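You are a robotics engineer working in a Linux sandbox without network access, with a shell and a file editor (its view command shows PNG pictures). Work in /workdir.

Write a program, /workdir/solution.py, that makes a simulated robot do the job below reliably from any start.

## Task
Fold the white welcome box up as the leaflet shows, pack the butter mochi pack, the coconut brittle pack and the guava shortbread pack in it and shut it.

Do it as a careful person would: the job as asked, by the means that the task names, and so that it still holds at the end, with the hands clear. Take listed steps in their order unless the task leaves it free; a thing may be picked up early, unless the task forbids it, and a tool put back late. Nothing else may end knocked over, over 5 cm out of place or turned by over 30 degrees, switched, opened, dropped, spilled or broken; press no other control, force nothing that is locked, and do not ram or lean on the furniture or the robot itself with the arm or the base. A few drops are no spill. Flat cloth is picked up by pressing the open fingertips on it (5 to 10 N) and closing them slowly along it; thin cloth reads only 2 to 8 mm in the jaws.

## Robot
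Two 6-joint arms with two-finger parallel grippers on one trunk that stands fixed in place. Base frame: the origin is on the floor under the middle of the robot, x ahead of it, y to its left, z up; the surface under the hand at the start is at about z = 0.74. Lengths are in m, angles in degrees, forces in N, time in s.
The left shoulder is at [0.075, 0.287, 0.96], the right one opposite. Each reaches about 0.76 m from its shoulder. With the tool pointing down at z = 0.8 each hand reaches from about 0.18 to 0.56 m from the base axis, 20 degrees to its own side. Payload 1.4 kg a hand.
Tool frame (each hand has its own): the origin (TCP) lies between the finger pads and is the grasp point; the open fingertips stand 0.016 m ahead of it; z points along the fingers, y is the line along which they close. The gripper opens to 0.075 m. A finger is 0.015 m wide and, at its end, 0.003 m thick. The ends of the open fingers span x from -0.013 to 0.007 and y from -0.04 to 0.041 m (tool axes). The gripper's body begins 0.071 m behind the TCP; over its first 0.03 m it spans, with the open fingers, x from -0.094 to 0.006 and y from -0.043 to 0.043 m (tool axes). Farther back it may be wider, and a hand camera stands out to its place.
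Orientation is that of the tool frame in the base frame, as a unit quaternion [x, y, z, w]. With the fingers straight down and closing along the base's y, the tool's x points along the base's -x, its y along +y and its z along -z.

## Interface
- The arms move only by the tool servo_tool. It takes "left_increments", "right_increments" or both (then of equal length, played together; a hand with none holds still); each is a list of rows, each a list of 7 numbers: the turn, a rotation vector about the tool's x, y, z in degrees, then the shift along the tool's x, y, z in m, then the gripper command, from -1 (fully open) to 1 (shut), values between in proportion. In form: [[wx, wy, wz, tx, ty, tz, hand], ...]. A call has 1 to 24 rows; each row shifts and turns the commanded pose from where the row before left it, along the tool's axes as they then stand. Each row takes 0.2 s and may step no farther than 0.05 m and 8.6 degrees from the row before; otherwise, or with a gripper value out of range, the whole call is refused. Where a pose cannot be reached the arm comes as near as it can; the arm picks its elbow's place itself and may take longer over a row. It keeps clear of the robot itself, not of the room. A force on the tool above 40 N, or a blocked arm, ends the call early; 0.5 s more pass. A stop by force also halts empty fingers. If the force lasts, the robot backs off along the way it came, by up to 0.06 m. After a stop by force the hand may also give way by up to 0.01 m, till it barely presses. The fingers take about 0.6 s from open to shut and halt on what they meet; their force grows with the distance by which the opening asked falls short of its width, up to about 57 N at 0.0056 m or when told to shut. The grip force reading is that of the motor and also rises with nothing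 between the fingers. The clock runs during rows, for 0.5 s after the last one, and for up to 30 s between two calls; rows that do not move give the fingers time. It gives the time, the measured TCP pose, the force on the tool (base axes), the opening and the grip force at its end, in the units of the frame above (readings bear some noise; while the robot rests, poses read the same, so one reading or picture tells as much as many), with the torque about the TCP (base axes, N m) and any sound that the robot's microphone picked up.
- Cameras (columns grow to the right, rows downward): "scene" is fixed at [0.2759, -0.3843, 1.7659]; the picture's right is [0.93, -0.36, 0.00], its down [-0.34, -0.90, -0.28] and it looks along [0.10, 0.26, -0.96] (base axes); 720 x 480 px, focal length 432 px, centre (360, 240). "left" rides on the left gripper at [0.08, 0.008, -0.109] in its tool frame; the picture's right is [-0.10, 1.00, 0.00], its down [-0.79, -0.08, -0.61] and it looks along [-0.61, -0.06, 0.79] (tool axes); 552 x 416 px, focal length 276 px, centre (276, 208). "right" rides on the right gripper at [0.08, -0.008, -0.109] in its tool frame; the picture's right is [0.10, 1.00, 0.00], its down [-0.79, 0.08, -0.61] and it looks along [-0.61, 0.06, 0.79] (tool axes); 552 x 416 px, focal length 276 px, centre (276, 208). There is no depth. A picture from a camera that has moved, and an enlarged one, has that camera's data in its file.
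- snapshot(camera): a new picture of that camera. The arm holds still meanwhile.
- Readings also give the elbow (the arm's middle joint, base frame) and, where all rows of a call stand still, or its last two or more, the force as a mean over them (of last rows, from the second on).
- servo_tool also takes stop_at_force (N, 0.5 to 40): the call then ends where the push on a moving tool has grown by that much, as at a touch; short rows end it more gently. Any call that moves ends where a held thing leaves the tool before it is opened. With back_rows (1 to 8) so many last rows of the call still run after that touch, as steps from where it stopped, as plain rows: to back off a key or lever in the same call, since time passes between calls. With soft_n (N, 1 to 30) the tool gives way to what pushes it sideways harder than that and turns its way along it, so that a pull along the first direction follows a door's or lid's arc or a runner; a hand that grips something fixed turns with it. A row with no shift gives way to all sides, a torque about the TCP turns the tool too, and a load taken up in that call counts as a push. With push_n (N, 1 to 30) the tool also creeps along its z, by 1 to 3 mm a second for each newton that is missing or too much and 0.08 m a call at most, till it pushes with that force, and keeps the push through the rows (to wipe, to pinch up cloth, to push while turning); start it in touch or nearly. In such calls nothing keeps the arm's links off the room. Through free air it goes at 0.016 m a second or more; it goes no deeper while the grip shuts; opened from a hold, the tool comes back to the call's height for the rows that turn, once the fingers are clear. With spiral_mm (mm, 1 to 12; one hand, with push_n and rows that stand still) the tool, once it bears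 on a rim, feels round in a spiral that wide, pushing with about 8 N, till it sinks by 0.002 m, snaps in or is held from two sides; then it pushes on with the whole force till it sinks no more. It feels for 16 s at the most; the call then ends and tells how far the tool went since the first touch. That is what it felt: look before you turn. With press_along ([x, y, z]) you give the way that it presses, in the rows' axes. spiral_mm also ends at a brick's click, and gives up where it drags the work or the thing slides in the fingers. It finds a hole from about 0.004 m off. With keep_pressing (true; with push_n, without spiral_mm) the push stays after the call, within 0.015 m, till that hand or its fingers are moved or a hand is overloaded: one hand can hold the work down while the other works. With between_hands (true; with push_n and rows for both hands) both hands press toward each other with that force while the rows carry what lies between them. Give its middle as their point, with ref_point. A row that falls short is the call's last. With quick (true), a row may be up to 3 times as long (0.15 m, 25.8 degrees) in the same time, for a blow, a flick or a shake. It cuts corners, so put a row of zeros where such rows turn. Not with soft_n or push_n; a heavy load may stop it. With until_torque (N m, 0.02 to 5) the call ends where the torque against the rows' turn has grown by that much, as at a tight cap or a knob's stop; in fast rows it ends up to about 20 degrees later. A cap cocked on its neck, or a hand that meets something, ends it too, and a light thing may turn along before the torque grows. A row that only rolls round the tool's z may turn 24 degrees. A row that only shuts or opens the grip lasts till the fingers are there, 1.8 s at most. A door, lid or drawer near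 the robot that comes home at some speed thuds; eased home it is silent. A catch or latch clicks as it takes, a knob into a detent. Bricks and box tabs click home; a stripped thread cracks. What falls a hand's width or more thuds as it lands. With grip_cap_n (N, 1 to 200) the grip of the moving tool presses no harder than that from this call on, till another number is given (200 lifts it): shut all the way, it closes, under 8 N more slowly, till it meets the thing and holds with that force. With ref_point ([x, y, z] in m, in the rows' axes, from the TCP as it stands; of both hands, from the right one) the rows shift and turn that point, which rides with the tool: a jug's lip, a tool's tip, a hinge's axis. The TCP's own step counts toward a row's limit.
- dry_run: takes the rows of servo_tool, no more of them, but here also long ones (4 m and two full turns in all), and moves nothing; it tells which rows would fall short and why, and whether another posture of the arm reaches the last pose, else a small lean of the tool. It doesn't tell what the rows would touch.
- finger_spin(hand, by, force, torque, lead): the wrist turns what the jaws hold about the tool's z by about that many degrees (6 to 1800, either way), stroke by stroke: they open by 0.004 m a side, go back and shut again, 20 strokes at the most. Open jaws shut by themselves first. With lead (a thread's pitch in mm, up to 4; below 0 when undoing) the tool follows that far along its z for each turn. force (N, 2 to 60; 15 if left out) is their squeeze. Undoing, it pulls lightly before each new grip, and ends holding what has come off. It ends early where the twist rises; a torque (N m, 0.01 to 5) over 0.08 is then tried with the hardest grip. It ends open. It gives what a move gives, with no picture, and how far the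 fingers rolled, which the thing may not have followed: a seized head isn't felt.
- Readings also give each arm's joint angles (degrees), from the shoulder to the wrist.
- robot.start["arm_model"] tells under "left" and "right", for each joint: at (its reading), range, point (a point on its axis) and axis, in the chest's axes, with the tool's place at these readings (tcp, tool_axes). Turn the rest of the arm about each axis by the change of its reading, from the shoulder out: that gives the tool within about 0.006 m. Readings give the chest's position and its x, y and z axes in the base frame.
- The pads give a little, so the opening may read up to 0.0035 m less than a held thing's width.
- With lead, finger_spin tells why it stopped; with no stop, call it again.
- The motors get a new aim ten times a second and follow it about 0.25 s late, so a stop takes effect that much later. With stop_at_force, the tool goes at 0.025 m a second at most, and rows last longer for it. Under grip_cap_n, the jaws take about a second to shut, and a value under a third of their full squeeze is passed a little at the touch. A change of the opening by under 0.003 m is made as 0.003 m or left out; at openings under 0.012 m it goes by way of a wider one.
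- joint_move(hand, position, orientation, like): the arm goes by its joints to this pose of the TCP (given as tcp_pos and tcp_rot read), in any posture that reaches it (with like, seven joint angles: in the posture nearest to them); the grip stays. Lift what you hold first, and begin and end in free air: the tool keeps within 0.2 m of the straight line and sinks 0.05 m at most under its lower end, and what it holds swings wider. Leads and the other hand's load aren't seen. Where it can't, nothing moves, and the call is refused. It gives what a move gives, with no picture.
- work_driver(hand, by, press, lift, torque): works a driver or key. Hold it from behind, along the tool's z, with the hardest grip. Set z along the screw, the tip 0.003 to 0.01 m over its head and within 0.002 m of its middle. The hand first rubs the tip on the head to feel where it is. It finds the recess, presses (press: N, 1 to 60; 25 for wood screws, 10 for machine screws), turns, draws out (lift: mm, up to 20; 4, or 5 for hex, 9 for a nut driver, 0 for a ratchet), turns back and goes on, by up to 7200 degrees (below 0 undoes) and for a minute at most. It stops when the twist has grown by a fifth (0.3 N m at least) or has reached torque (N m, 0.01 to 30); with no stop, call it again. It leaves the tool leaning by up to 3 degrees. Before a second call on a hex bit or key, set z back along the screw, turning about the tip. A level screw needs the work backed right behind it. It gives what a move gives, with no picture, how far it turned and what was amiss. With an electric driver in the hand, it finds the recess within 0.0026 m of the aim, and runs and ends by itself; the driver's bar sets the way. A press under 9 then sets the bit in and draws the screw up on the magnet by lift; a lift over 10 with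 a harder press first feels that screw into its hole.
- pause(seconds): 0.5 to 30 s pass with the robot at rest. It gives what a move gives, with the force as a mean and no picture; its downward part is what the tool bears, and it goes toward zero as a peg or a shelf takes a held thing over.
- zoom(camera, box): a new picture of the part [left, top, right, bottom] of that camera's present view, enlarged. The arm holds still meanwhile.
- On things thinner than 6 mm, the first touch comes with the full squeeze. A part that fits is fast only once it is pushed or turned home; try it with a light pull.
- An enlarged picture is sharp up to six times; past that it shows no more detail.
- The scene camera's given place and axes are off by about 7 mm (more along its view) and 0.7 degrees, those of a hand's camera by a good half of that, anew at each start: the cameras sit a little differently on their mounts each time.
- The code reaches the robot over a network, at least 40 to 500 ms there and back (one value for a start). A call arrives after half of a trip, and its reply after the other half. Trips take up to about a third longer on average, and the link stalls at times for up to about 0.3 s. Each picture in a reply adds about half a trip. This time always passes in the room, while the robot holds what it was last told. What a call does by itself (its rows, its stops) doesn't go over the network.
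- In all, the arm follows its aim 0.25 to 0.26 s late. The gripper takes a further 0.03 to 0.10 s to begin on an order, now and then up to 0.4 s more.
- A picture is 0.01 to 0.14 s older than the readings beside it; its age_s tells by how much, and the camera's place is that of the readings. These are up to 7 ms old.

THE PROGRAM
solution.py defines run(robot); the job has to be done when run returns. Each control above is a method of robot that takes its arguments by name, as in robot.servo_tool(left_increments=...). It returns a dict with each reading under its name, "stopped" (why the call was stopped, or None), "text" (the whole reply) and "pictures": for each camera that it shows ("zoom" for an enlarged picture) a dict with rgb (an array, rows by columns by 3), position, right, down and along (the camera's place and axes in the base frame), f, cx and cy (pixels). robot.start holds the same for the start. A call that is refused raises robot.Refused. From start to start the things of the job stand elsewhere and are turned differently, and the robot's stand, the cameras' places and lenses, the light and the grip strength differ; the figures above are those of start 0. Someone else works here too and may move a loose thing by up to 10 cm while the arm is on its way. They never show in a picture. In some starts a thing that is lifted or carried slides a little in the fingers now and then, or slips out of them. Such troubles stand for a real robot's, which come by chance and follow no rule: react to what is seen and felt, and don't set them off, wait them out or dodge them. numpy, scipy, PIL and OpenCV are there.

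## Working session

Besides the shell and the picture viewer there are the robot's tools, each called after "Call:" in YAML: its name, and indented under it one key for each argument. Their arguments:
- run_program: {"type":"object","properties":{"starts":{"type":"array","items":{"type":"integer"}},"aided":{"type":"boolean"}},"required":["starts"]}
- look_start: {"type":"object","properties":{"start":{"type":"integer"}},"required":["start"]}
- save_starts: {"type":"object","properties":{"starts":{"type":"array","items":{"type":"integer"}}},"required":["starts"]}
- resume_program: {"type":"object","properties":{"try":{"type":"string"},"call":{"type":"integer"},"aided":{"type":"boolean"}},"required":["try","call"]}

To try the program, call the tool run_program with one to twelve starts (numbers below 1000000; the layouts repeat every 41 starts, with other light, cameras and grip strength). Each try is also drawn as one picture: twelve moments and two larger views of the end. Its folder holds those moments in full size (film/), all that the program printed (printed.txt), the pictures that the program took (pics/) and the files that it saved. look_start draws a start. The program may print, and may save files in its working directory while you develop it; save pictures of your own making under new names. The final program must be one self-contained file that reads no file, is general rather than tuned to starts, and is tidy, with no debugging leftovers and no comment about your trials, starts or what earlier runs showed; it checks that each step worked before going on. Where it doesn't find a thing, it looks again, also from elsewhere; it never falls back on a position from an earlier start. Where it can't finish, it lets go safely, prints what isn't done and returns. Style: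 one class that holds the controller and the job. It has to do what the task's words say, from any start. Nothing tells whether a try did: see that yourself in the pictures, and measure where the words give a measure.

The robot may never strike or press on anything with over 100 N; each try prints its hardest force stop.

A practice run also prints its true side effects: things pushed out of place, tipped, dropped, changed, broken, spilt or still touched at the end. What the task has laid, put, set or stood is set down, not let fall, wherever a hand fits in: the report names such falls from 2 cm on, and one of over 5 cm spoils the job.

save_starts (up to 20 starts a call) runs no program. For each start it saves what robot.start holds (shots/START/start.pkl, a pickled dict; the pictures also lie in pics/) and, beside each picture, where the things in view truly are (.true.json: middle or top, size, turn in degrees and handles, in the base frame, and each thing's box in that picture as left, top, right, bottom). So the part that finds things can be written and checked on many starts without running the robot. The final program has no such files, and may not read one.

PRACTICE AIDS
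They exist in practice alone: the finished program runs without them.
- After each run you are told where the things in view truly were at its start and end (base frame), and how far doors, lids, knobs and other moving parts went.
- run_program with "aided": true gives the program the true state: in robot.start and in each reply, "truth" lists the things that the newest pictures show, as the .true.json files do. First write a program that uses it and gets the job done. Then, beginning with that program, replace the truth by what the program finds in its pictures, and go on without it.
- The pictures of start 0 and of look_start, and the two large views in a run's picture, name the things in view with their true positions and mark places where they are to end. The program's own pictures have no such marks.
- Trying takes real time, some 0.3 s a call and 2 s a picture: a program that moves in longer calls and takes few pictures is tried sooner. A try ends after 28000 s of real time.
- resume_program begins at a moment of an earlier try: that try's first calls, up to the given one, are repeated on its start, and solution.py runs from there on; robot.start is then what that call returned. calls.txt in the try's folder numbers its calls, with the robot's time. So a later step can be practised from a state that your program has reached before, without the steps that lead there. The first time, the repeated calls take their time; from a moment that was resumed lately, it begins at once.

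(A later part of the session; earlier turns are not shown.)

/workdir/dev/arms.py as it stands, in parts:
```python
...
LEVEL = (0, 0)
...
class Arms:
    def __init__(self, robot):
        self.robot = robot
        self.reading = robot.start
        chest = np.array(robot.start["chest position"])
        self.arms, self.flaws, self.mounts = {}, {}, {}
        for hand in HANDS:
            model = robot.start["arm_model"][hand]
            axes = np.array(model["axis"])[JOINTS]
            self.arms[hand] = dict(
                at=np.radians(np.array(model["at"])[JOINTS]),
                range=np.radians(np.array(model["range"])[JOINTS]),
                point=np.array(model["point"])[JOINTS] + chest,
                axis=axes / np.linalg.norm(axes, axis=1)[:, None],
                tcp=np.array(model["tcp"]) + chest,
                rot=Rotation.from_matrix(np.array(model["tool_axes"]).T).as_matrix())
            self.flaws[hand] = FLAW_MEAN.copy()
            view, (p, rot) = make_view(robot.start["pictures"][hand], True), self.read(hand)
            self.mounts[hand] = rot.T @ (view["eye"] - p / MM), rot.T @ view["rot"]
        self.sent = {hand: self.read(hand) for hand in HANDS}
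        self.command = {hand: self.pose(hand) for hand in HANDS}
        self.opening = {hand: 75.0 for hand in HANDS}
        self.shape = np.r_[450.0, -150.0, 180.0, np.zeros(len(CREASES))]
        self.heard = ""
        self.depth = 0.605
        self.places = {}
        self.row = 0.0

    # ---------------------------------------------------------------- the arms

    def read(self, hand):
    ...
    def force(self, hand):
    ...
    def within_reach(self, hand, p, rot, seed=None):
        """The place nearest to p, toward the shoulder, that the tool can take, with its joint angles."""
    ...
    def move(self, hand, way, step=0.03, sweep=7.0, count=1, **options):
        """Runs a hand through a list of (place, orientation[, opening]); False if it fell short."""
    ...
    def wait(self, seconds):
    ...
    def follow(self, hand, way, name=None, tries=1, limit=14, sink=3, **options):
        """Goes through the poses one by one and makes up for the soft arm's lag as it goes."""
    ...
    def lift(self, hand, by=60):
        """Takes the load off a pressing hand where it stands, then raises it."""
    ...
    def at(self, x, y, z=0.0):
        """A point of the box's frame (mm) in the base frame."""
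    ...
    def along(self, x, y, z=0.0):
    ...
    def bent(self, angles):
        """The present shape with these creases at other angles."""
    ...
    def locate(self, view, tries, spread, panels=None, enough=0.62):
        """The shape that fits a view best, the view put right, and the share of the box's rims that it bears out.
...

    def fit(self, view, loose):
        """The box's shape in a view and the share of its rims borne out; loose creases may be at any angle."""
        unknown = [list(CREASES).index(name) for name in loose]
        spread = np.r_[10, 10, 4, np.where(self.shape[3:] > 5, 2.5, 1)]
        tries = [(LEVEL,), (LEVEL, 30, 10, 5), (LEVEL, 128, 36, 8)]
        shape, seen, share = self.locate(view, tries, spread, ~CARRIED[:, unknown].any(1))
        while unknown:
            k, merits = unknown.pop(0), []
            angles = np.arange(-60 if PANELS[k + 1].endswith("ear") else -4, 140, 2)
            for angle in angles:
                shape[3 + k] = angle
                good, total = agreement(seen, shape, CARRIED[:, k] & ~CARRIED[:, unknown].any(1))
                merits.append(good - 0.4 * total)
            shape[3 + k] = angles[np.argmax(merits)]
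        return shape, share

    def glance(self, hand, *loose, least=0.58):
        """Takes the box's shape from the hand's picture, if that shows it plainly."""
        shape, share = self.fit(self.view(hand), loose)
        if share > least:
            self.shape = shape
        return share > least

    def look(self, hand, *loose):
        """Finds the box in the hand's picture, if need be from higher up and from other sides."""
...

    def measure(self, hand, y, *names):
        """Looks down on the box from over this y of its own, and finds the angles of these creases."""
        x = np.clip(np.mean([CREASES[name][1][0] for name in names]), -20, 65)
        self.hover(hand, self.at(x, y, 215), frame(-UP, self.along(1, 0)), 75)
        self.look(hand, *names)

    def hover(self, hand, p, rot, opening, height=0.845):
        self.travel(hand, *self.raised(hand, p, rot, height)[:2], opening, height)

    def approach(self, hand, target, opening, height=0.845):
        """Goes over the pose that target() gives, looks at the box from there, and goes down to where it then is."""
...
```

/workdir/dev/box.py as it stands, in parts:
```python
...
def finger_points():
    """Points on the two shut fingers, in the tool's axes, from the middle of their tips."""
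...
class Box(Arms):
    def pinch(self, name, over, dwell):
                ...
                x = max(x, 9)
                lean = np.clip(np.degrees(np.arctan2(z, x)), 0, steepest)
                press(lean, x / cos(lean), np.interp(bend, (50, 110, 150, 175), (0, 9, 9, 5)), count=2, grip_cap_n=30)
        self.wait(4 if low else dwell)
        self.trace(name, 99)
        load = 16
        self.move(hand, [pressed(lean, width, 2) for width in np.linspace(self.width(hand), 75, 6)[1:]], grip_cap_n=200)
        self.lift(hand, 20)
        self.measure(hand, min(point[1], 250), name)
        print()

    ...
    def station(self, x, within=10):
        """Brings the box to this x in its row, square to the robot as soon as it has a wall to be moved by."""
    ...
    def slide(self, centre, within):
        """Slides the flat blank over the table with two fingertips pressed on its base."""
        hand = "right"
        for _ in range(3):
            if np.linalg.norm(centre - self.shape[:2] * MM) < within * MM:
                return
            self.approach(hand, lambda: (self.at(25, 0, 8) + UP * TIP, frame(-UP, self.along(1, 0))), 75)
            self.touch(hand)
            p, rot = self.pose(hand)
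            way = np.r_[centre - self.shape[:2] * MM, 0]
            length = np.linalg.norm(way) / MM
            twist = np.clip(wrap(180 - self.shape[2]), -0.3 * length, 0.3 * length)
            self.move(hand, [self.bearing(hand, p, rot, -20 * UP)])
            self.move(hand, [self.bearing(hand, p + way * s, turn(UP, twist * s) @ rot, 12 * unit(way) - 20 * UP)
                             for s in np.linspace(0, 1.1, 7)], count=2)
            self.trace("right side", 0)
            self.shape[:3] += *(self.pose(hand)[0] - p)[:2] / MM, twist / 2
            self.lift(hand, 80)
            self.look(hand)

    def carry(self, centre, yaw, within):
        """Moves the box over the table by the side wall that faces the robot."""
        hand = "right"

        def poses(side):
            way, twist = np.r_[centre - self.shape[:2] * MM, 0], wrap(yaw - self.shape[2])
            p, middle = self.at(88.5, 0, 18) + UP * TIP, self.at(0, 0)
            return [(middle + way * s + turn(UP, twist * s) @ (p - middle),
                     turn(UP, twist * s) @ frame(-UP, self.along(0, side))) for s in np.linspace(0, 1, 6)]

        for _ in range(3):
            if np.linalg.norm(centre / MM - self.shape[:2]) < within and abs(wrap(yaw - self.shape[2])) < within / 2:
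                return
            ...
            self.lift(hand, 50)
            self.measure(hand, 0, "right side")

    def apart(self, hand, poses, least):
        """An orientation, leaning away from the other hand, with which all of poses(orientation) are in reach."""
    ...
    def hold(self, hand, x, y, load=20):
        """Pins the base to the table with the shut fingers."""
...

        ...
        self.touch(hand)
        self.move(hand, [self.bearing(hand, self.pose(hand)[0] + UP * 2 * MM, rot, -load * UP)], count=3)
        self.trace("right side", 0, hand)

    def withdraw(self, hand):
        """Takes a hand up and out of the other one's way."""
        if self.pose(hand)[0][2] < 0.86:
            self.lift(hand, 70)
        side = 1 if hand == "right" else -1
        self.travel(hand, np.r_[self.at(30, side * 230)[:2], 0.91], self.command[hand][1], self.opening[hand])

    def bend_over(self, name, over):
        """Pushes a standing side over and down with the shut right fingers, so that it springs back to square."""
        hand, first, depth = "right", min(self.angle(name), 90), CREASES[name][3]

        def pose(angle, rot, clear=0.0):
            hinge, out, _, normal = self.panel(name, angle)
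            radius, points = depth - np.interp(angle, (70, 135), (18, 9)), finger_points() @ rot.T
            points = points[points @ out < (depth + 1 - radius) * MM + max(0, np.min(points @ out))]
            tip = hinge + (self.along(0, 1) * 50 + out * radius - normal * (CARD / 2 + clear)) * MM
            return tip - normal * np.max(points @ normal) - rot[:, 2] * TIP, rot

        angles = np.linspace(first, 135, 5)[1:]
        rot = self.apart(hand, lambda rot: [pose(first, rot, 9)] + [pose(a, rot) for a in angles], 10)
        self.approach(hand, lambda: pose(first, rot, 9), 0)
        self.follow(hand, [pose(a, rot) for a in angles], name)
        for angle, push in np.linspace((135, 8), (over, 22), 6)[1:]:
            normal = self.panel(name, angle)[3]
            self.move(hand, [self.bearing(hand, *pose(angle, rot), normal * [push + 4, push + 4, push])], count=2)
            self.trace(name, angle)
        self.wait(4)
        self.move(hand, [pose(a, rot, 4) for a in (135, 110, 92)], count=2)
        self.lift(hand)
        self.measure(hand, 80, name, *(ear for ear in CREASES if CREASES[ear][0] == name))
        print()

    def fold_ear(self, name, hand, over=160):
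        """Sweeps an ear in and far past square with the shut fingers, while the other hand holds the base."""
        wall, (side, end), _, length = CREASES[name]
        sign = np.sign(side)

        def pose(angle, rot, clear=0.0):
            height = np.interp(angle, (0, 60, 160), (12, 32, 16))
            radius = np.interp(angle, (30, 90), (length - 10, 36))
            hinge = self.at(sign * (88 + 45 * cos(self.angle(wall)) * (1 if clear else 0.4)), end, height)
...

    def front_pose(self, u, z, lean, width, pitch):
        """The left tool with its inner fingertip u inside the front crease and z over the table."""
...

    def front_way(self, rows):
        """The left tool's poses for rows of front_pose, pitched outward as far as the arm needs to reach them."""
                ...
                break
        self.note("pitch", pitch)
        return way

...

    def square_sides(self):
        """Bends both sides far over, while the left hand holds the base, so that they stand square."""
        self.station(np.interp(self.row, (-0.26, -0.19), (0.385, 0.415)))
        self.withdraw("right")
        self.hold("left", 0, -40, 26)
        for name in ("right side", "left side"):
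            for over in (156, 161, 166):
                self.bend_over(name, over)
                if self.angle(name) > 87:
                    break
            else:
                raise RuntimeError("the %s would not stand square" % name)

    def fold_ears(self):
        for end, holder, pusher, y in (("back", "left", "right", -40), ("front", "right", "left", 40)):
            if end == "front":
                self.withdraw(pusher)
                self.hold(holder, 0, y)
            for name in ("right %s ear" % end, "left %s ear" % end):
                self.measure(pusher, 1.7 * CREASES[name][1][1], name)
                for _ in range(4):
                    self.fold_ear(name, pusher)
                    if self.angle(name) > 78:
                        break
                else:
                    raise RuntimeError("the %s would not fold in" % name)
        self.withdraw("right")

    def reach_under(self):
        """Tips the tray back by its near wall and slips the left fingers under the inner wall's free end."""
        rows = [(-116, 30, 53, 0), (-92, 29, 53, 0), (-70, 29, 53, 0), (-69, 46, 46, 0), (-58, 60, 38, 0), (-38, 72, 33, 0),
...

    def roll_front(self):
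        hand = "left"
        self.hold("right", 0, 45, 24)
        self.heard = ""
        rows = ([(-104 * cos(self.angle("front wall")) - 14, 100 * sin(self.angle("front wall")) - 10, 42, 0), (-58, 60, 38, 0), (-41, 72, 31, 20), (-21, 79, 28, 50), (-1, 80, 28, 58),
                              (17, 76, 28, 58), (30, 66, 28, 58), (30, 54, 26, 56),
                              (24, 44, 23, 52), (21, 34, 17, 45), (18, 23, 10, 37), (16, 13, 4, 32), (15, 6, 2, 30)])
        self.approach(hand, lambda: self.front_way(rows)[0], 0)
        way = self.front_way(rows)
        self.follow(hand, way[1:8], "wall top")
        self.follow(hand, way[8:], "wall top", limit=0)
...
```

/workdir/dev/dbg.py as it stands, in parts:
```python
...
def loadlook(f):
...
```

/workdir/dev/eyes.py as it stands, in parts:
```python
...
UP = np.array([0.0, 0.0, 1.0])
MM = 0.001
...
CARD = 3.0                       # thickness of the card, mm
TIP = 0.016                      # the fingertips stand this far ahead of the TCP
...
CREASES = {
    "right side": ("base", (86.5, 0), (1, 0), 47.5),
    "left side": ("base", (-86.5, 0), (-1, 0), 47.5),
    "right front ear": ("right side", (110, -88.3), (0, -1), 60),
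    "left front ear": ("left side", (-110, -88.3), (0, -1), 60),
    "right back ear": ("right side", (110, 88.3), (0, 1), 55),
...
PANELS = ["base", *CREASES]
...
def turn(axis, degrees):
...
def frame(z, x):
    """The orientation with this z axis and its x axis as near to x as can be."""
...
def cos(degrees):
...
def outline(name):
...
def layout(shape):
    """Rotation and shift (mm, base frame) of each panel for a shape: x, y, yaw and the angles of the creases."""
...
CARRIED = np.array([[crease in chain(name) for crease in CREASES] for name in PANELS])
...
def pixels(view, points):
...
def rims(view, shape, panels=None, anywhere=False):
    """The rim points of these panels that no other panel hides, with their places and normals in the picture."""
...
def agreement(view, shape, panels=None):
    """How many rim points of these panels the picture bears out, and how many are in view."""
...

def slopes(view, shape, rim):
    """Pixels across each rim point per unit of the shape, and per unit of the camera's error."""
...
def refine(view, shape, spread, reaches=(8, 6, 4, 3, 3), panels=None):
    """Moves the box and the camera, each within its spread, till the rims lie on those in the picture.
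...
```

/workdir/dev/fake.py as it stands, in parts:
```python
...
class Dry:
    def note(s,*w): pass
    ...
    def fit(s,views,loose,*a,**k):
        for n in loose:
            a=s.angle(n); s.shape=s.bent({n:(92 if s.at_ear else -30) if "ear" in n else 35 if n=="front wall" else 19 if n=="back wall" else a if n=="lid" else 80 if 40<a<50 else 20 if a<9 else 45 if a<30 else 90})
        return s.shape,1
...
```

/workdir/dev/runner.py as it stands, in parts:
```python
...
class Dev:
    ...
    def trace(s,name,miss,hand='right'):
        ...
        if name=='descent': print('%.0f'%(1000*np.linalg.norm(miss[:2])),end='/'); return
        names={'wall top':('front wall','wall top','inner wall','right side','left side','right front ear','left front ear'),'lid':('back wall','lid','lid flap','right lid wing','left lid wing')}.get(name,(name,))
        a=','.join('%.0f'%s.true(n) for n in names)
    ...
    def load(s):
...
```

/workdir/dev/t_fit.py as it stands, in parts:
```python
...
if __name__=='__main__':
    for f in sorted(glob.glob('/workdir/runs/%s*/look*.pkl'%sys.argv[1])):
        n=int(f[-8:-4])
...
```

View /workdir/pics/t.png

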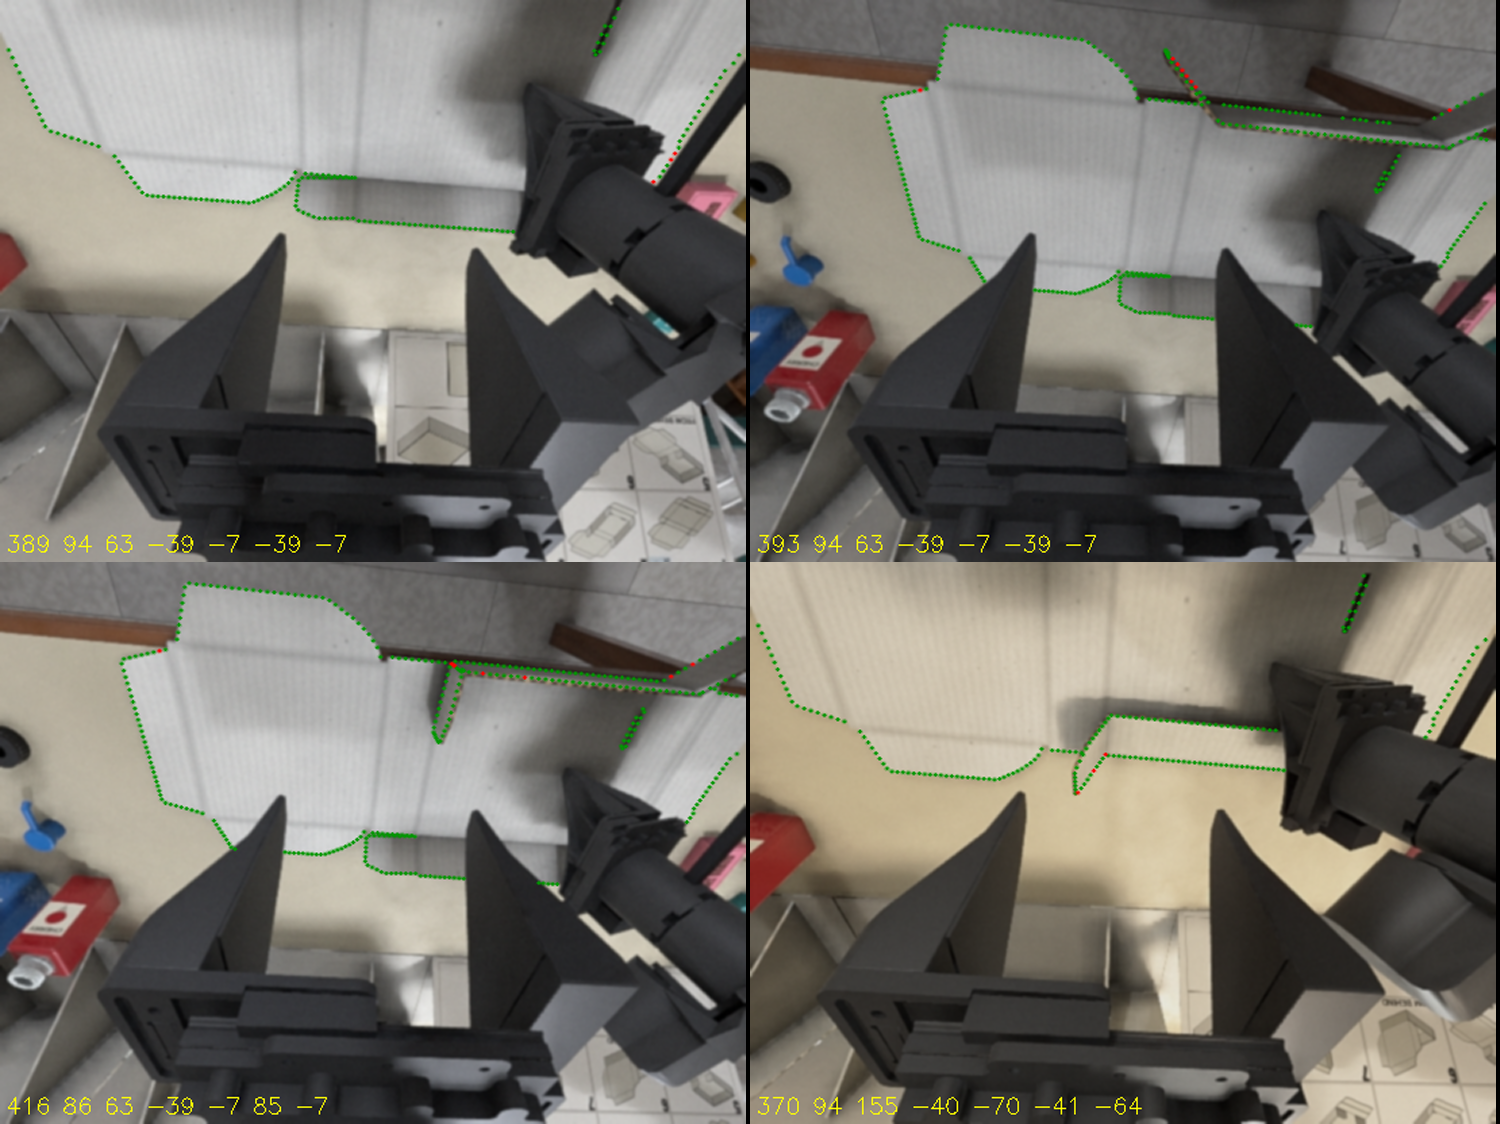

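```bash
cd /workdir/dev; for s in 6 18; do echo "#### $s"; sed -n '/== fold_sides/,$p' ../runs/085_start$s/log.txt | cut -c1-1200; done
```

```text
#### 6
== fold_sides [285] t468 [0.392, -0.144] 180.0  ls=73 rs=82
  Lr 0.85 (3,6,0.5);1/0/0/1/<17,0,-1>  Lr 0.86 (4,4,0.9) rs=82+4;  Ll 0.85 (3,2,0.7);0/1/1/1/0:82/w0/F25   Lr 0.85 (5,4,1.0);0/0/1/1/94 d5 F1; 106 d3 F1; 118 d3 F1; 130 d2 F4; 139:139/w0/F4 143:143/w0/F6 147:146/w0/F12 151:152/w0/F11 156:160/w0/F10   Lr 0.86 (4,2,0.2) rs=94+4 rfe=-41-1 rbe=-41+1;
  Lr 0.87 (3,3,0.3);0/0/0/0/86 d4 F-2; 98 d4 F-2; 106 d6 F-2; 125 d4 F1; 139:141/w0/F10 143:147/w0/F9 147:153/w0/F11 151:160/w0/F11 156:161/w0/F18   Lr 0.85 (3,3,1.3) ls=95+1 lfe=-42+180 lbe=-44-0;

== square_sides [369] t576 [0.409, -0.144] 179.0  lbe=-44 lfe=-42 ls=95 rbe=-41 rfe=-41 rs=94
  Lr 0.87 (4,3,1.1) lfe=-42+180 rbe=-41+1;  Lr 0.83 (4,4,1.2) lfe=-42+180;1/1/0/1/-22 d2 F2; -5 d0 F2; 17 d1 F0; 42 d2 F2; 64 d2 F0; 88 d2 F1; 115 d2 F2; 136 d2 F2; 155 d2 F-1; 154 d1 F-2;   Lr 0.78 (4,2,1.0) rs=87+11 lfe=-42+180 rbe=81+1;
  Lr 0.87 (3,2,1.0) rs=87+10 lfe=-42+180 lbe=-44-0;  Lr 0.86 (2,4,1.1) rs=87+10 lfe=-42+180;1/1/1/1/-32 d4 F-1; -9 d1 F-2; 14 d1 F-2; 28 d8 F-2; 55 d6 F-0; 85 d2 F1; 108 d4 F4; 134 d3 F6; 163 d6 F3; 159 d3 F1;   Lr 0.66 (3,3,0.7) rs=87+10 ls=83+12 lfe=-42+180 lbe=85-3;
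  Lr 0.69 (4,4,0.9) rs=87+10 ls=83+12 lfe=-42+180;1/1/1/0/0:87/w0/F20   Ll 0.63 (4,4,0.8) rs=87+10 ls=83+12 rfe=-41-1 lfe=-42+180;  Ll 0.49 (-1,-0,1.2) rs=87+8 ls=83+12 lfe=-42+180;  Ll 0.57 (3,4,0.7) rs=87+10 ls=83+13 lfe=-42+180;1/1/1/1/-17 d4 F-2; 2 d3 F2; 19 d2 F2; 45 d1 F1; 67 d2 F1; 87 d2 F1; 107 d1 F1; 130 d0 F2; 148 d2 F1; 150 d1 F-1;   Ll 0.60 (2,3,0.5) rs=85+13 ls=83+13 rfe=78+4 lfe=-42+180;
  Ll 0.62 (10,2,3.4) rs=85+13 ls=83+11 lfe=-42-2;  Ll 0.37 (20,-8,7.0) rs=85+13 ls=83+12;  Ll 0.69 (8,4,1.6) rs=85+12 ls=83+6;3/2/1/1/-34 d2 F-2; -11 d1 F-3; 12 d1 F-2; 34 d1 F-2; 57 d2 F-5; 83 d3 F2; 110 d1 F1; 140 d1 F3; 160 d1 F1; 160 d1 F2;   Ll 0.64 (7,3,2.4) rs=85+12 ls=78+9 lfe=85+3;

== fold_ears [501] t730 [0.409, -0.143] 179.0  lbe=85 lfe=85 ls=78 rbe=81 rfe=78 rs=85
   pitch 0;   Ll 0.75 (2,2,1.0) rs=85+11 ls=78+8 rfe=78+5;   pitch 0;   Lr 0.65 (1,5,1.1) rs=85+12 ls=78+7 rfe=78+5;1/1/0/1/ [514] t750 [0.403, -0.149] 180.0 tilt 12 bw=6 lbe=85 lfe=85 ls=78 rbe=81 rfe=78 rs=90
0,-0,0,90,78,78,85 d2 F2; 0,-0,0,90,78,78,85 d1 F3; 24,10,9,88,78,80,85 d6 F-5<4,6,-1>; 38,10,8,90,78,86,85 d1 F-4; 55,7,6,90,78,88,85 d3 F-2<-1,-2,0>; 68,7,6,89,78,88,85 d3 F-0<-2,-4,0>;   Ll 0.76 (6,4,0.1) rs=89+7 ls=78+7 fw=36+2;
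== reach_under [530] t774 [0.404, -0.148] 179.0  fw=36 lbe=85 lfe=85 ls=78 rbe=81 rfe=85 rs=89
 >>531 right : row 2 (row 2: the arm would meet the other arm; short by 0.006 m and 5.0 degrees)
  Lr 0.82 (5,5,0.4) rs=89+5;101/ >>540 right : row 1 (row 1: the arm would meet the other arm; short by 0.01 m and 7.0 degrees)
101/ >>541 right : row 1 (row 1: the arm would meet the other arm; short by 0.011 m and 7.0 degrees)
101/101/FAIL the right hand found nothing under it
#### 18
== fold_sides [269] t481 [0.396, -0.264] 179.0  lbe=-5 lfe=-5 ls=84 rs=81
  Ll 0.81 (-9,-2,-0.8) lbe=-5+5;4/3/1/1/0:81/w0/F27<0,-3,0>   Lr 0.88 (-6,-2,-0.5);1/0/1/1/91 d3 F0; 104 d3 F2; 117 d3 F1; 129 d3 F3; 139:138/w0/F3 143:142/w0/F4 147:146/w0/F10 151:150/w0/F11 156:158/w0/F8   Lr 0.82 (-6,-4,-0.2) rs=94+0 rfe=-38+0 rbe=-38-2 lbe=-5+5;
  Lr 0.80 (-4,-1,-0.1);1/1/1/1/91 d5 F-2; 100 d4 F-1; 116 d2 F-0; 132 d1 F1; 139:143/w0/F9 143:148/w0/F10 147:152/w0/F10 151:157/w0/F14 156:157/w0/F20   Lr 0.85 (-6,-4,-0.5) ls=94+0 lfe=-32+156 lbe=-37-1;

== square_sides [340] t584 [0.397, -0.267] 179.0  lbe=-37 lfe=-32 ls=94 rbe=-38 rfe=-38 rs=94
  Lr 0.83 (-6,-2,-0.4) lfe=-32+156 rbe=-38+4;  Lr 0.82 (-7,-3,-0.6) lfe=-32+156;1/1/1/0/-15 d1 F1; 0 d1 F2; 20 d3 F1; 50 d1 F1; 69 d2 F-2; 97 d2 F-0; 118 d1 F-1; 143 d1 F-1; 154 d1 F-1; 155 d1 F-2;   Lr 0.70 (-7,-4,-0.5) rs=86+10 lfe=-32+156 rbe=83+3;
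  Lr 0.85 (-6,-4,-0.3) rs=86+10 lfe=-32+155 lbe=-37-1;  Lr 0.86 (-4,-2,-0.3) rs=86+10 lfe=-32+155;1/1/0/1/-26 d5 F-2; -6 d2 F-2; 18 d1 F-2; 40 d2 F-2; 69 d2 F-2; 90 d2 F0; 104 d7 F4; 110 d16 F14; 143 d18 F20; 172 d10 F13;   Lr 0.79 (-6,-4,-0.8) rs=86+10 lfe=-32+156 lbe=89-1;
  Lr 0.80 (-7,-2,-0.3) rs=86+10 lfe=-32+156;0/1/1/1/0:86/w0/F15   Ll 0.62 (-7,-1,-0.6) rs=86+10 rfe=-38-4 lfe=-32+156;  Ll 0.66 (-13,-2,0.0) rs=86+8 lfe=-32+156;1/1/1/1/-21 d3 F-1; -10 d1 F-2; 13 d2 F1; 40 d2 F1; 62 d2 F1; 96 d4 F1; 116 d1 F0; 140 d1 F0; 160 d3 F2; 162 d4 F-2;   Ll 0.71 (-9,-1,-0.8) rfe=86-0 lfe=-32+156;
  Ll 0.83 (-6,1,-0.6) lfe=-32+0;  Ll 0.58 (-6,-1,-0.4);  Ll 0.83 (-6,-0,-0.6);1/0/1/2/-32 d3 F-4; -4 d1 F-3; 23 d1 F-3; 43 d2 F-3; 70 d3 F3; 101 d1 F3; 124 d2 F2; 153 d2 F2; 164 d1 F3; 164 d1 F2;   Ll 0.72 (-7,-1,-0.2) lfe=88-0;

== fold_ears [467] t758 [0.396, -0.267] 179.0  lbe=88 lfe=88 ls=85 rbe=83 rfe=86 rs=87
   pitch 0;   Ll 0.79 (-7,-2,-0.6);   pitch 0;   Lr 0.83 (-7,-4,-0.3);0/0/1/0/ [480] t780 [0.397, -0.272] 178.0 tilt 12 bw=7 lbe=88 lfe=88 ls=85 rbe=82 rfe=86 rs=90
0,0,-0,90,85,86,88 d2 F2; 0,0,-0,90,85,86,88 d1 F2; 25,8,7,91,85,87,88 d6 F-5<0,5,-1>; 41,8,7,92,85,88,88 d3 F-2; 55,7,6,90,85,88,88 d2 F-0<1,-3,0>; 70,7,6,89,85,88,88 d1 F0<-1,-2,0>;   Ll 0.81 (-5,-0,-0.2) fw=38+0;
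== reach_under [496] t807 [0.396, -0.271] 177.0  fw=38 lbe=88 lfe=88 ls=85 rbe=82 rfe=86 rs=89
  Lr 0.84 (-6,-2,-0.3);0/0/1/1/0:89/w0/F22    pitch 28;   Ll 0.83 (-3,-2,0.1);   pitch 28;    pitch 28; 1/0/1/0/   pitch 28; 49,2,2,89,85,86,88 d2 F0; 61,3,3,89,85,87,88 d2 F2; 74,4,3,89,85,88,88 d1 F2; 90,4,3,89,85,90,90 d0 F1; 91,26,12,89,85,93,93 d4 F5; 91,61,11,89,85,96,96 d2 F5; 91,73,11,89,86,96,98 d7 F3; 90,85,9,89,89,91,92 d12 F3; 88,97,12,90,90,90,91 d14 F4; 88,98,26,90,90,90,91 d17 F6; 88,97,48,90,90,90,90 d14 F2; 89,97,60,90,90,90,90 d17 F4; 0:90,70,110,90,90,90,90/w10/F2 1:90,72,108,90,90,90,90/w9/F15 
== roll_front [541] t866 [0.396, -0.27] 177.0  fw=90 iw=103 lbe=88 lfe=90 ls=90 rbe=82 rfe=90 rs=90 wt=76
  Lr 0.66 (-7,-0,0.3) wt=76+15 iw=103-16; >>549 right : row 1 (row 1: the arm would meet the other arm; short by 0.009 m and 0.0 degrees)
3/ >>550 right : row 1 (row 1: the arm would meet the other arm; short by 0.01 m and 0.0 degrees)
3/ >>551 right : row 1 (row 1: the arm would meet the other arm; short by 0.011 m and 0.0 degrees)
3/3/FAIL the right hand found nothing under it
```

```bash
cd /workdir/dev; for s in 0 5; do echo "#### $s"; sed -n '/== calibrate/,/== fold_sides/p' ../runs/085_start$s/log.txt | cut -c1-620; done
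```

```text
#### 0
== calibrate [40] t113 [0.503, -0.211] 170.0  
 Pc(562,19,159)e(-3,-10,-1) Pb(437,156,178)e(0,-4,-1) Pc(559,23,159)e(-6,-6,-1) Pc(566,17,159)e(0,-12,-1) Pb(440,148,1)e(2,-12,1) Pg(423,2,90)e(5,-11,0) Pc(570,20,161)e(4,-9,0)   row -0.24118345667385885;   Lr 0.87 (-5,-10,-1.5);1/1/0/1/0:0/w75/F24<-53,-15,3>   Lr 0.89 (-5,-8,-1.1);  Lr 0.86 (-5,-6,-1.2);1/0/1/2/   right side (0, -1) ease 4.5 up 2.7; -3:0/w61/F16 -3:0/w61/F18 -3:0/w61/F25 -3:0/w54/F25 -3:0/w54/F23 99:35/w44/F18<2,0,0>   Lr 0.85 (-4,-8,-1.9) rs=14-2;
  Lr 0.86 (-5,-6,-1.6);1/1/1/1/   right side (0, -1) ease 4.5 up 2.1; 0:14/w75/F19 0:14/w75/F22 0:14/w75/F22 0:14/w66/F23 0:15/w63/F23 0:16/w63/F26 99:50/w48/F16<9,-1,-1> <2,0,0>  Lr 0.84 (-4,-9,-2.1) rs=25-3;
  Lr 0.86 (-5,-7,-2.0);0/1/1/1/   right side (0, -1) ease 4.6 up 1.8; 0:25/w75/F22 0:25/w75/F22 0:25/w75/F24 0:25/w66/F26 0:26/w60/F24 0:27/w60/F26 99:58/w41/F16<18,-1,-1>   Lr 0.83 (-5,-10,-2.3) rs=30-2;
  Lr 0.84 (-5,-10,-2.1);1/0/1/1/0:30/w75/F26<-37,-2,3>   Lr 0.86 (-6,-8,-1.9);  Lr 0.83 (-5,-5,-2.0);1/1/1/1/   right side (0, -1) ease 4.5 up 2.2; 0:30/w75/F17 0:30/w75/F21 0:30/w75/F22 0:30/w66/F23<-2,0,0> 0:30/w62/F25 0:31/w62/F27 99:92/w39/F18   Lr 0.83 (-4,-8,-1.3) rs=51-1;
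  Lr 0.82 (-4,-7,-1.1);0/1/0/0/   right side (0, -1) ease 4.5 up 2.3; 0:51/w75/F23 0:51/w75/F24 0:51/w75/F25 13:58/w64/F23 21:70/w60/F24 29:81/w56/F20 32:91/w47/F20 32:104/w36/F20 32:117/w24/F20<4,0,0> 32:129/w16/F19<2,0,0> 32:136/w13/F20 99:137/w12/F22   Lr 0.83 (-4,-9,-2.1) rs=79+5;
  Lr 0.85 (-5,-8,-2.1);0/1/1/1/<-45,-6,8>  Lr 0.86 (-5,-7,-1.5) rs=79+5;  Lr 0.84 (-5,-9,-1.6);1/1/1/1/   left side (0, 1) ease 4.3 up 0.3; -3:0/w60/F23 -3:0/w60/F24 -3:0/w60/F24 -3:0/w52/F24 -3:1/w50/F25<2,0,0> -3:2/w50/F25 99:14/w38/F21<-5,-1,1>   Lr 0.87 (-5,-7,-2.1) ls=14-0;
  Lr 0.83 (-5,-8,-2.2);0/0/0/1/   left side (0, 1) ease 4.4 up -0.1; 0:14/w75/F22 0:14/w75/F23 0:14/w75/F26 0:14/w66/F25 0:15/w64/F24 0:16/w64/F26 99:58/w43/F18<-20,-5,1>   Lr 0.86 (-6,-7,-2.0) ls=33-1;
  Lr 0.82 (-5,-5,-1.9);1/0/1/0/<23,7,-2>  Lr 0.85 (-5,-7,-1.5) rs=79+5;  Lr 0.80 (-5,-9,-1.5);1/2/1/0/   left side (0, 1) ease 4.4 up -0.3; 0:33/w75/F24 0:33/w75/F23 0:33/w75/F23 0:33/w65/F24 0:42/w56/F25 0:56/w47/F24 0:68/w38/F26 0:78/w31/F26 0:90/w22/F25 99:129/w19/F19   Lr 0.84 (-5,-7,-1.3) ls=74+2;

== fold_sides [341] t590 [0.402, -0.236] -178.0  ls=74 rs=79
#### 5
== calibrate [39] t102 [0.519, -0.19] 170.0  
 Pg(576,88,172)e(-6,5,0) Pc(569,188,171)e(-7,5,0) Pg(574,91,172)e(-8,8,0) Pc(568,190,171)e(-8,7,0) Pb(423,141,1)e(-7,7,0)   row -0.18786295406939285;   Lr 0.87 (-4,2,1.0);1/1/1/1/0:0/w75/F25<-69,5,7>   Lr 0.86 (-6,3,0.6);  Lr 0.86 (-5,2,0.5);1/0/1/0/   right side (0, -1) ease 4.5 up 1.6; -3:0/w61/F14 -3:0/w61/F18 -3:0/w61/F21 -3:0/w53/F22 -3:1/w52/F25 99:36/w43/F25   Lr 0.86 (-4,1,0.1) rs=11-1;
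  Lr 0.86 (-5,1,0.5);1/1/1/1/   right side (0, -1) ease 4.6 up 1.2; 0:11/w75/F16 0:11/w74/F21 0:11/w74/F24 0:11/w66/F22 0:12/w63/F25 0:13/w63/F26 99:49/w48/F22<6,-1,-1>   Lr 0.85 (-3,1,0.6) rs=24-4;
  Lr 0.85 (-4,1,1.3);1/0/1/1/   right side (0, -1) ease 4.6 up 1.6; 0:24/w74/F17 0:24/w74/F22 0:24/w74/F22 0:24/w66/F21 0:25/w61/F24 0:26/w61/F24 99:81/w43/F24   Lr 0.84 (-4,1,0.6) rs=44-0;
  Lr 0.85 (-6,2,0.7);1/0/0/0/   right side (0, -1) ease 4.5 up 1.5; 0:44/w74/F20 0:44/w74/F18 0:44/w74/F22 14:56/w59/F26 22:68/w56/F26 31:79/w52/F28 32:85/w42/F24<2,-1,0> 32:95/w31/F24<3,0,-1> 32:109/w20/F23 32:121/w11/F24 32:121/w11/F24 99:121/w11/F23   Lr 0.66 (-8,1,1.0) rs=70+16;
  Lr 0.71 (-4,2,0.2) rs=70+16;0/1/0/1/<-57,-4,4>  Lr 0.85 (-5,-0,0.4) rs=70+0;  Lr 0.86 (-4,-2,0.4);1/1/0/0/   left side (0, 1) ease 4.3 up 0.7; -3:0/w61/F23 -3:0/w61/F24 -3:0/w61/F24 -3:0/w52/F26 -3:1/w52/F26 99:16/w39/F17<-5,-1,0>   Lr 0.87 (-4,0,0.6) ls=16+2;
  Lr 0.86 (-4,0,1.0);1/1/1/1/   left side (0, 1) ease 4.3 up 0.9; 0:16/w74/F27 0:16/w74/F26 0:16/w74/F26 0:16/w66/F26 0:17/w64/F26 0:17/w64/F24 99:59/w43/F19<-24,-3,1>   Lr 0.87 (-4,1,0.6) ls=33+1;
  Lr 0.82 (-5,1,1.0);0/2/0/1/<31,5,-2>  Lr 0.83 (-4,-0,-0.1) rs=70+0;  Lr 0.85 (-4,-0,0.2);0/0/1/1/   left side (0, 1) ease 4.3 up 1.0; 0:33/w74/F24 0:33/w74/F25 0:33/w74/F24 0:33/w66/F24 0:45/w57/F26 0:59/w48/F25 0:71/w38/F24 0:82/w29/F23 0:90/w24/F25 99:127/w21/F18<-2,0,-1>   Lr 0.84 (-5,0,-0.0) ls=73+1;

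== fold_sides [290] t451 [0.403, -0.191] 178.0  ls=73 rs=70
```

```bash
cd /workdir/dev; cp box.py box_v2.py; cp arms.py arms_v3.py; python - <<'E'
s=open('arms.py').read()
old=s[s.index("    def fit(self, view, loose):"):s.index("    def glance(")]
new='''    def fit(self, view, loose):
        """The box's shape in a view and the share of its rims borne out; loose creases may be at any angle."""
        unknown = [list(CREASES).index(name) for name in loose]
        spread = np.r_[(2, 2, 0.7) if self.holder else (10, 10, 4), np.where(self.shape[3:] > 5, 2.5, 1)]
        tries = [(LEVEL,), (LEVEL, 30, 10, 5), (LEVEL, 128, 36, 8)][:1 if self.holder else 3]
        shape, seen, share = self.locate(view, tries, spread, ~CARRIED[:, unknown].any(1))
        while unknown:
            k, merits = unknown.pop(0), []
            angles = np.arange(-60 if PANELS[k + 1].endswith("ear") else -4, 140, 2)
            for angle in angles:
                shape[3 + k] = angle
                good, total = agreement(seen, shape, CARRIED[:, k] & ~CARRIED[:, unknown].any(1))
                merits.append((good - 0.4 * total) * min(1, 0.2 + breadth(seen, shape, PANELS[k + 1]) / 14))
            shape[3 + k] = angles[np.argmax(merits)]
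        return shape, share

'''
s=s.replace(old,new).replace("        self.row = 0.0\n","        self.row = 0.0\n        self.holder = None\n")
open('arms.py','w').write(s)
s=open('eyes.py').read()
s=s.replace('''def slopes(view, shape, rim):''','''def breadth(view, shape, name):
    """How broad a panel and those that it carries show in the picture, in pixels: edge-on, one line passes for all rims."""
    rots, shifts = layout(shape)
    points = np.vstack([np.insert(outline(panel), 2, 0, 1) @ rot.T + shift
                        for panel, rot, shift in zip(PANELS, rots, shifts) if panel == name])
    return min(cv2.minAreaRect(pixels(view, points).astype(np.float32))[1])


def slopes(view, shape, rim):''')
open('eyes.py','w').write(s)
E
cat > t_loose.py <<'E'
from dbg import *
import glob,sys,os
from arms import *
class K(Arms):
    def __init__(s): s.holder=None
n=0;E={}
for f in sorted(glob.glob('/workdir/runs/%s*/look*.pkl'%sys.argv[1])):
    d=pickle.load(open(f,'rb'))
    if not d['loose'] or d['true'] is None: continue
    d=loadlook(f); j=K(); j.shape=d['prior'].copy(); bad=np.abs(j.shape-d['true'])>15; bad[:3]=0
    for nm in d['loose']: bad[2+PANELS.index(nm)]=0
    j.shape[bad]=d['true'][bad]
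    loose=[l for l in d['loose'] if len(d['loose'])==1 or 'front' not in l]
    for l in set(d['loose'])-set(loose): j.shape[2+PANELS.index(l)]=d['true'][2+PANELS.index(l)]
    sh,share=j.fit(d['view'],loose); n+=1
    for l in loose:
        k=2+PANELS.index(l); e=sh[k]-d['true'][k]; E.setdefault(l,[]).append(e)
        if abs(e)>6: print(f[14:24],f[-8:-4],l,'%.0f %+.0f (was %+.0f) %.2f'%(d['true'][k],e,d['found'][k]-d['true'][k],share))
print(n,{k:(len(v),np.median(v).round(1)) for k,v in E.items()})
E
time python t_loose.py 085
```

```text
085_start2 0389 left side 63 -65 (was +57) 0.82
085_start2 0389 left back ear -7 +13 (was +7) 0.82
085_start2 0393 right back ear -39 +7 (was +5) 0.86
085_start5 0172 right side 70 +16 (was +16) 0.66
085_start5 0370 left side 155 -17 (was -37) 0.85
085_start5 0370 left back ear -64 +198 (was +196) 0.85
085_start9 0397 right back ear -44 +46 (was +0) 0.86
117 {'right side': (47, np.float64(0.3)), 'left side': (24, np.float64(0.2)), 'right back ear': (19, np.float64(0.9)), 'left back ear': (30, np.float64(-0.2)), 'right front ear': (4, np.float64(-0.8)), 'left front ear': (4, np.float64(0.1)), 'front wall': (2, np.float64(1.1))}
real	0m30.586s
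user	0m28.927s
sys	0m0.490s
```

```bash
cd /workdir/dev; cat > t_merit.py <<'E'
from dbg import *
import sys
d=loadlook('/workdir/runs/%s/look%s.pkl'%tuple(sys.argv[1:3])); name=sys.argv[3]; k=list(CREASES).index(name)
sh=d['true'].copy(); sh[:3]=d['found'][:3]; sh,seen,_=refine(d['view'],sh,np.r_[10,10,4,[.01]*14]); print(d['true'][3+k])
for a in range(-60 if 'ear' in name else -4,140,4):
    sh[3+k]=a; m=np.array(PANELS)==name; g,t=agreement(seen,sh,m); print('%d:%.0f/%.0f b%.0f'%(a,g,t,breadth(seen,sh,name)),end='  ')
print()
E
python t_merit.py 085_start2 0389 'left side'; python t_merit.py 085_start9 0397 'right back ear';  python t_merit.py 085_start5 0172 'right side'
```

```text
62.7
-4:19/24 b31  0:19/23 b32  4:16/23 b33  8:11/24 b34  12:6/24 b35  16:2/23 b36  20:1/23 b37  24:1/24 b37  28:1/23 b38  32:1/23 b38  36:1/24 b38  40:1/23 b38  44:1/23 b37  48:2/23 b37  52:8/24 b36  56:13/23 b35  60:18/23 b34  64:20/24 b32  68:15/24 b31  72:3/24 b29  76:1/23 b27  80:1/24 b25  84:1/24 b23  88:1/24 b20  92:1/24 b18  96:1/23 b15  100:1/23 b12  104:1/24 b9  108:2/24 b6  112:18/24 b3  116:0/0 b0  120:36/48 b3  124:21/48 b6  128:21/48 b9  132:21/48 b12  136:21/48 b15  
-44.3
-60:5/8 b4  -56:0/1 b2  -52:0/0 b1  -48:0/2 b1  -44:3/3 b3  -40:6/9 b4  -36:7/12 b6  -32:7/14 b7  -28:8/17 b9  -24:8/20 b10  -20:7/21 b11  -16:5/22 b13  -12:6/22 b14  -8:6/22 b15  -4:6/22 b16  0:10/22 b16  4:11/22 b17  8:8/22 b17  12:6/22 b18  16:6/23 b18  20:4/23 b18  24:4/22 b19  28:4/21 b19  32:4/20 b19  36:6/23 b19  40:6/23 b18  44:6/22 b18  48:6/22 b18  52:7/22 b18  56:7/21 b17  60:8/20 b17  64:7/20 b16  68:7/19 b16  72:7/19 b15  76:8/19 b14  80:7/19 b14  84:6/19 b13  88:7/19 b12  92:6/18 b11  96:6/17 b10  100:6/18 b9  104:5/18 b8  108:5/17 b7  112:5/17 b6  116:5/17 b4  120:5/16 b3  124:3/9 b2  128:0/0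 b0  132:1/5 b1  136:2/12 b3  
69.7
-4:5/16 b54  0:6/16 b54  4:7/16 b54  8:8/16 b53  12:10/16 b52  16:11/16 b51  20:12/18 b49  24:11/21 b47  28:10/24 b45  32:6/18 b43  36:3/9 b40  40:1/8 b37  44:0/4 b34  48:0/0 b30  52:0/0 b27  56:0/0 b23  60:0/0 b19  64:0/0 b15  68:28/35 b11  72:31/35 b7  76:0/0 b3  80:0/0 b1  84:49/68 b5  88:34/68 b9  92:25/68 b13  96:23/68 b17  100:23/68 b21  104:24/68 b24  108:24/68 b27  112:23/68 b30  116:23/68 b33  120:22/68 b36  124:22/67 b38  128:20/67 b40  132:20/67 b42  136:20/66 b43  
```

```bash
cd /workdir/dev; python - <<'E'
s=open('eyes.py').read()
old=s[s.index('def breadth('):s.index('def slopes(')]
s=s.replace(old,'''def breadth(view, shape, name):
    """How broad a panel shows in the picture, in pixels. Seen edge-on, one line passes for all its rims."""
    rot, shift = (part[PANELS.index(name)] for part in layout(shape))
    return min(cv2.minAreaRect(pixels(view, np.insert(outline(name), 2, 0, 1) @ rot.T + shift).astype(np.float32))[1])


''')
open('eyes.py','w').write(s)
s=open('arms.py').read()
s=s.replace('''angles = np.arange(-60 if PANELS[k + 1].endswith("ear") else -4, 140, 2)''','''angles = np.arange(max(self.shape[3 + k] - 30, -60 if PANELS[k + 1].endswith("ear") else -4), 112, 2)''')
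old=s[s.index("    def measure("):s.index("    def hover(")]
s=s.replace(old,'''    def measure(self, hand, y, *names):
        """Looks down on the box from over this y of its own, aside from these creases, and finds their angles."""
        x = CREASES[names[0]][1][0]
        facing = self.along(0, 1 if hand == "right" else -1) if x else self.along(1, 0)
        self.hover(hand, self.at(5 - 40 * np.sign(x), y, 215), frame(-UP, facing), 75)
        self.look(hand, *names)

''')
s=s.replace('''        for _ in range(4):
            p, rot = target()[:2]
            self.hover(hand, p, rot, opening, height)
            self.look(hand)
''','''        for _ in range(0 if self.holder else 4):
            p, rot = target()[:2]
            self.hover(hand, p, rot, opening, height)
            self.look(hand)
''')
s=s.replace('''        p, rot = self.pose(hand)
        top, _ = self.within_reach(''','''        p, rot = self.pose(hand)
        self.holder = None if hand == self.holder else self.holder
        top, _ = self.within_reach(''')
open('arms.py','w').write(s)

s=open('box.py').read()
s=s.replace("self.measure(hand, min(point[1], 250), name)","self.measure(hand, min(point[1] + 60, 250), name)")
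s=s.replace('self.measure(hand, 0, "right side")','self.measure(hand, 60, "right side")')
s=s.replace('''-load * UP)], count=3)
''','''-load * UP)], count=3)
        self.holder = hand
''')
old=s[s.index("    def withdraw("):s.index("    def front_pose(")]
new='''    def withdraw(self, hand):
        """Takes a hand up and out of the other one's way."""
        if self.pose(hand)[0][2] < 0.86:
            self.lift(hand, 70)
        p = self.at(40, 230 if hand == "right" else -320, 200)
        self.hover(hand, p, frame(-UP, self.along(1, 0)), self.opening[hand])

    def bend_over(self, name, over):
        """Pushes a standing side over and down with the shut right fingers, so that it springs back to square."""
        hand, first, depth = "right", min(self.angle(name) - 8, 80), CREASES[name][3]

        def pose(angle, rot, clear=0.0):
            hinge, out, _, normal = self.panel(name, angle)
            radius, points = depth - np.interp(angle, (70, 135), (18, 13)), finger_points() @ rot.T
            points = points[points @ out < (depth + 1 - radius) * MM + max(0, np.min(points @ out))]
            tip = hinge + (self.along(0, 1) * 50 + out * radius - normal * (CARD / 2 + clear)) * MM
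            return tip - normal * np.max(points @ normal) - rot[:, 2] * TIP, rot

        angles = np.linspace(first, 135, 6)[1:]
        rot = self.apart(hand, lambda rot: [pose(first, rot, 7)] + [pose(a, rot) for a in angles], 10)
        self.approach(hand, lambda: pose(first, rot, 7), 0)
        self.follow(hand, [pose(a, rot) for a in angles], name)
        for angle in np.linspace(135, over, 7)[1:]:
            self.follow(hand, [pose(angle, rot)], name, sink=5)
            if self.force(hand)[2] > 24:
                break
        self.wait(4)
        self.move(hand, [pose(a, rot, 4) for a in (135, 110, 92)], count=2)
        self.lift(hand)
        front, back = (ear for ear in CREASES if CREASES[ear][0] == name)
        self.shape = self.bent({back: -35})
        self.measure(hand, 90, name, back)
        self.shape = self.bent({front: self.angle(back)})
        print()

    def fold_ear(self, name, hand, over=160):
        """Sweeps an ear in and far past square with the shut fingers, while the other hand holds the base."""
        wall, (side, end), _, length = CREASES[name]
        sign = np.sign(side)

        def pose(angle, rot, clear=0.0):
            height = np.interp(angle, (0, 60, 150), (12, 22, 11))
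            radius = np.interp(angle, (30, 90), (length - 10, 38))
            hinge = self.at(sign * (88 + 45 * cos(self.angle(wall)) * (1 if clear else 0.4)), end, height)
            if sign > 0:
                rot = rot @ turn(UP, -np.sign(end) * np.interp(angle, (30, 150), (-45, 0)))
            else:
                pitch = np.degrees(np.arcsin(rot[:, 2] @ self.along(-1, 0)))
                rot = turn(self.along(0, 1), max(0, np.interp(angle, (20, 100), (0, 25)) - pitch)) @ rot
            fold = turn(UP, sign * np.sign(end) * angle)
            out, normal = fold @ self.along(0, end), fold @ self.along(-sign, 0)
            points = finger_points() @ rot.T
            points = points[points[:, 2] < (48 - height if clear else 42 - height) * MM]
            tip = (hinge + out * (radius * MM - np.mean(points @ out))
                   - normal * ((CARD / 2 + clear) * MM + np.max(points @ normal)))
            return tip - rot[:, 2] * TIP, rot

        first = min(self.angle(name) - 5, 80)
        angles = np.r_[np.arange(first + 20, over - 8, 24), over, over]
        rot = self.apart(hand, lambda rot: [pose(first, rot, 9)] + [pose(a, rot) for a in angles[::2]], 10)
        self.approach(hand, lambda: pose(first, rot, 9), 0)
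        self.follow(hand, [pose(a, rot) for a in angles], name)
        self.move(hand, [pose(a, rot, 4) for a in (120, 85)])
        self.lift(hand, 50)
        self.measure(hand, end, name)
        print()

'''
s=s.replace(old,new)
old=s[s.index("    def square_sides("):s.index("    def reach_under(")]
new='''    def square_sides(self):
        """Bends both sides far over, while the left hand holds the base, so that they stand square."""
        self.station(np.interp(self.row, (-0.26, -0.19), (0.385, 0.415)))
        for name, x in (("right side", 0), ("left side", 42)):
            self.withdraw("right")
            if self.holder:
                self.lift("left")
            self.hold("left", x, -40, 26)
            for over in (160, 164, 168):
                self.bend_over(name, over)
                if self.angle(name) > 89:
                    break
            else:
                raise RuntimeError("the %s would not stand square" % name)

    def fold_ears(self):
        for end, pusher in (("back", "right"), ("front", "left")):
            if end == "front":
                self.withdraw("left")
                self.hold("right", 0, 40)
            for name in ("right %s ear" % end, "left %s ear" % end):
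                for _ in range(4):
                    self.fold_ear(name, pusher)
                    if self.angle(name) > 76:
                        break
                else:
                    raise RuntimeError("the %s would not fold in" % name)
        self.withdraw("right")

'''
s=s.replace(old,new)
s=s.replace('''        hand = "left"
        self.hold("right", 0, 45, 24)
''','''        hand = "left"
        self.withdraw(hand)
        self.hold("right", 0, 45, 24)
''')
open('box.py','w').write(s)
s=open('runner.py').read()
s=s.replace(""".get(name,(name,))""",""".get(name,(name,)+((CREASES[name][0],) if 'ear' in name else ()))""")
open('runner.py','w').write(s)
s=open('fake.py').read()
s=s.replace('80 if 40<a<50 else','80 if 40<a<50 else').replace("45 if a<30 else 90})","45 if a<30 else 92})")
open('fake.py','w').write(s)
E
for p in "18 6" "2 0"; do (timeout 280 python t_dry.py $p 2>&1 | cut -c1-200 | head -14) & done; wait
```

```text
== 2 [ 478. -100.  169.]
fold_sides 204 2s; square_sides 271 3s; fold_ears 352 4s; reach_under 373 4s; roll_front 405 4s; seat 417 4s; b left [10, 0, 0] [445. 218. 179.] [433. -65. 180.] | c left [34, 0, 0] [611. 229. 161.] [
== 0 [ 503. -211.  170.]
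fold_sides 206 2s; square_sides 262 2s; fold_ears 343 4s; reach_under 364 4s; roll_front 396 4s; seat 408 5s; b left [12, 0, 0] [438. 161. 180.] [380. -85. 180.] | b right [0, 0, 0] [380. -85. 180.] [
== 18 [ 485. -260.  156.]
fold_sides 194 2s; square_sides 262 3s; fold_ears 342 4s; reach_under 363 4s; roll_front 395 5s; !! left call 396 row 3 of 7 margin -0.3 [ 58.  79.  14.  72. 109.  55.] [ 0.4 -0.2  0.8] ['lift', 'with
seat 407 5s; b right [20, 0, 0] [436.  80. 174.] [ 433. -225.  180.] | c left [44, 0, 21] [645.  13. 135.] [ 430. -110.  180.] | c right [0, 0, 0] [ 430. -110.  180.] [ 433. -274.  180.] | g right [10
== 6 [ 404. -141.  162.]
fold_sides 124 1s; square_sides 192 2s; fold_ears 273 3s; reach_under 294 3s; roll_front 326 4s; seat 338 4s; b right [0, 0, 0] [291. 138. -79.] [ 433. -106. -180.] | c left [0, 0, 0] [516. 181. 101.]
```

```bash
cd /workdir/dev; python - <<'E'
s=open('box.py').read()
s=s.replace('''        self.approach(hand, lambda: self.front_way(rows)[0], 0)
        way = self.front_way(rows)
        self.follow(hand, way[1:8], "wall top")''','''        self.hover(hand, *self.front_way(rows)[0])
        self.glance(hand)
        way = self.front_way(rows)
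        self.approach(hand, lambda: way[0], 0)
        self.follow(hand, way[1:8], "wall top")''')
s=s.replace('''        self.note("pitch", pitch)
''','')
open('box.py','w').write(s)
E
timeout 280 python t_dry.py 6 2>&1 | cut -c1-200 | head -4
```

```text
== 6 [ 404. -141.  162.]
fold_sides 124 1s; square_sides 192 2s; fold_ears 273 3s; reach_under 294 3s; roll_front 327 3s; seat 339 4s; b right [0, 0, 0] [291. 138. -79.] [ 433. -106. -180.] | c left [0, 0, 0] [516. 181. 101.]
```

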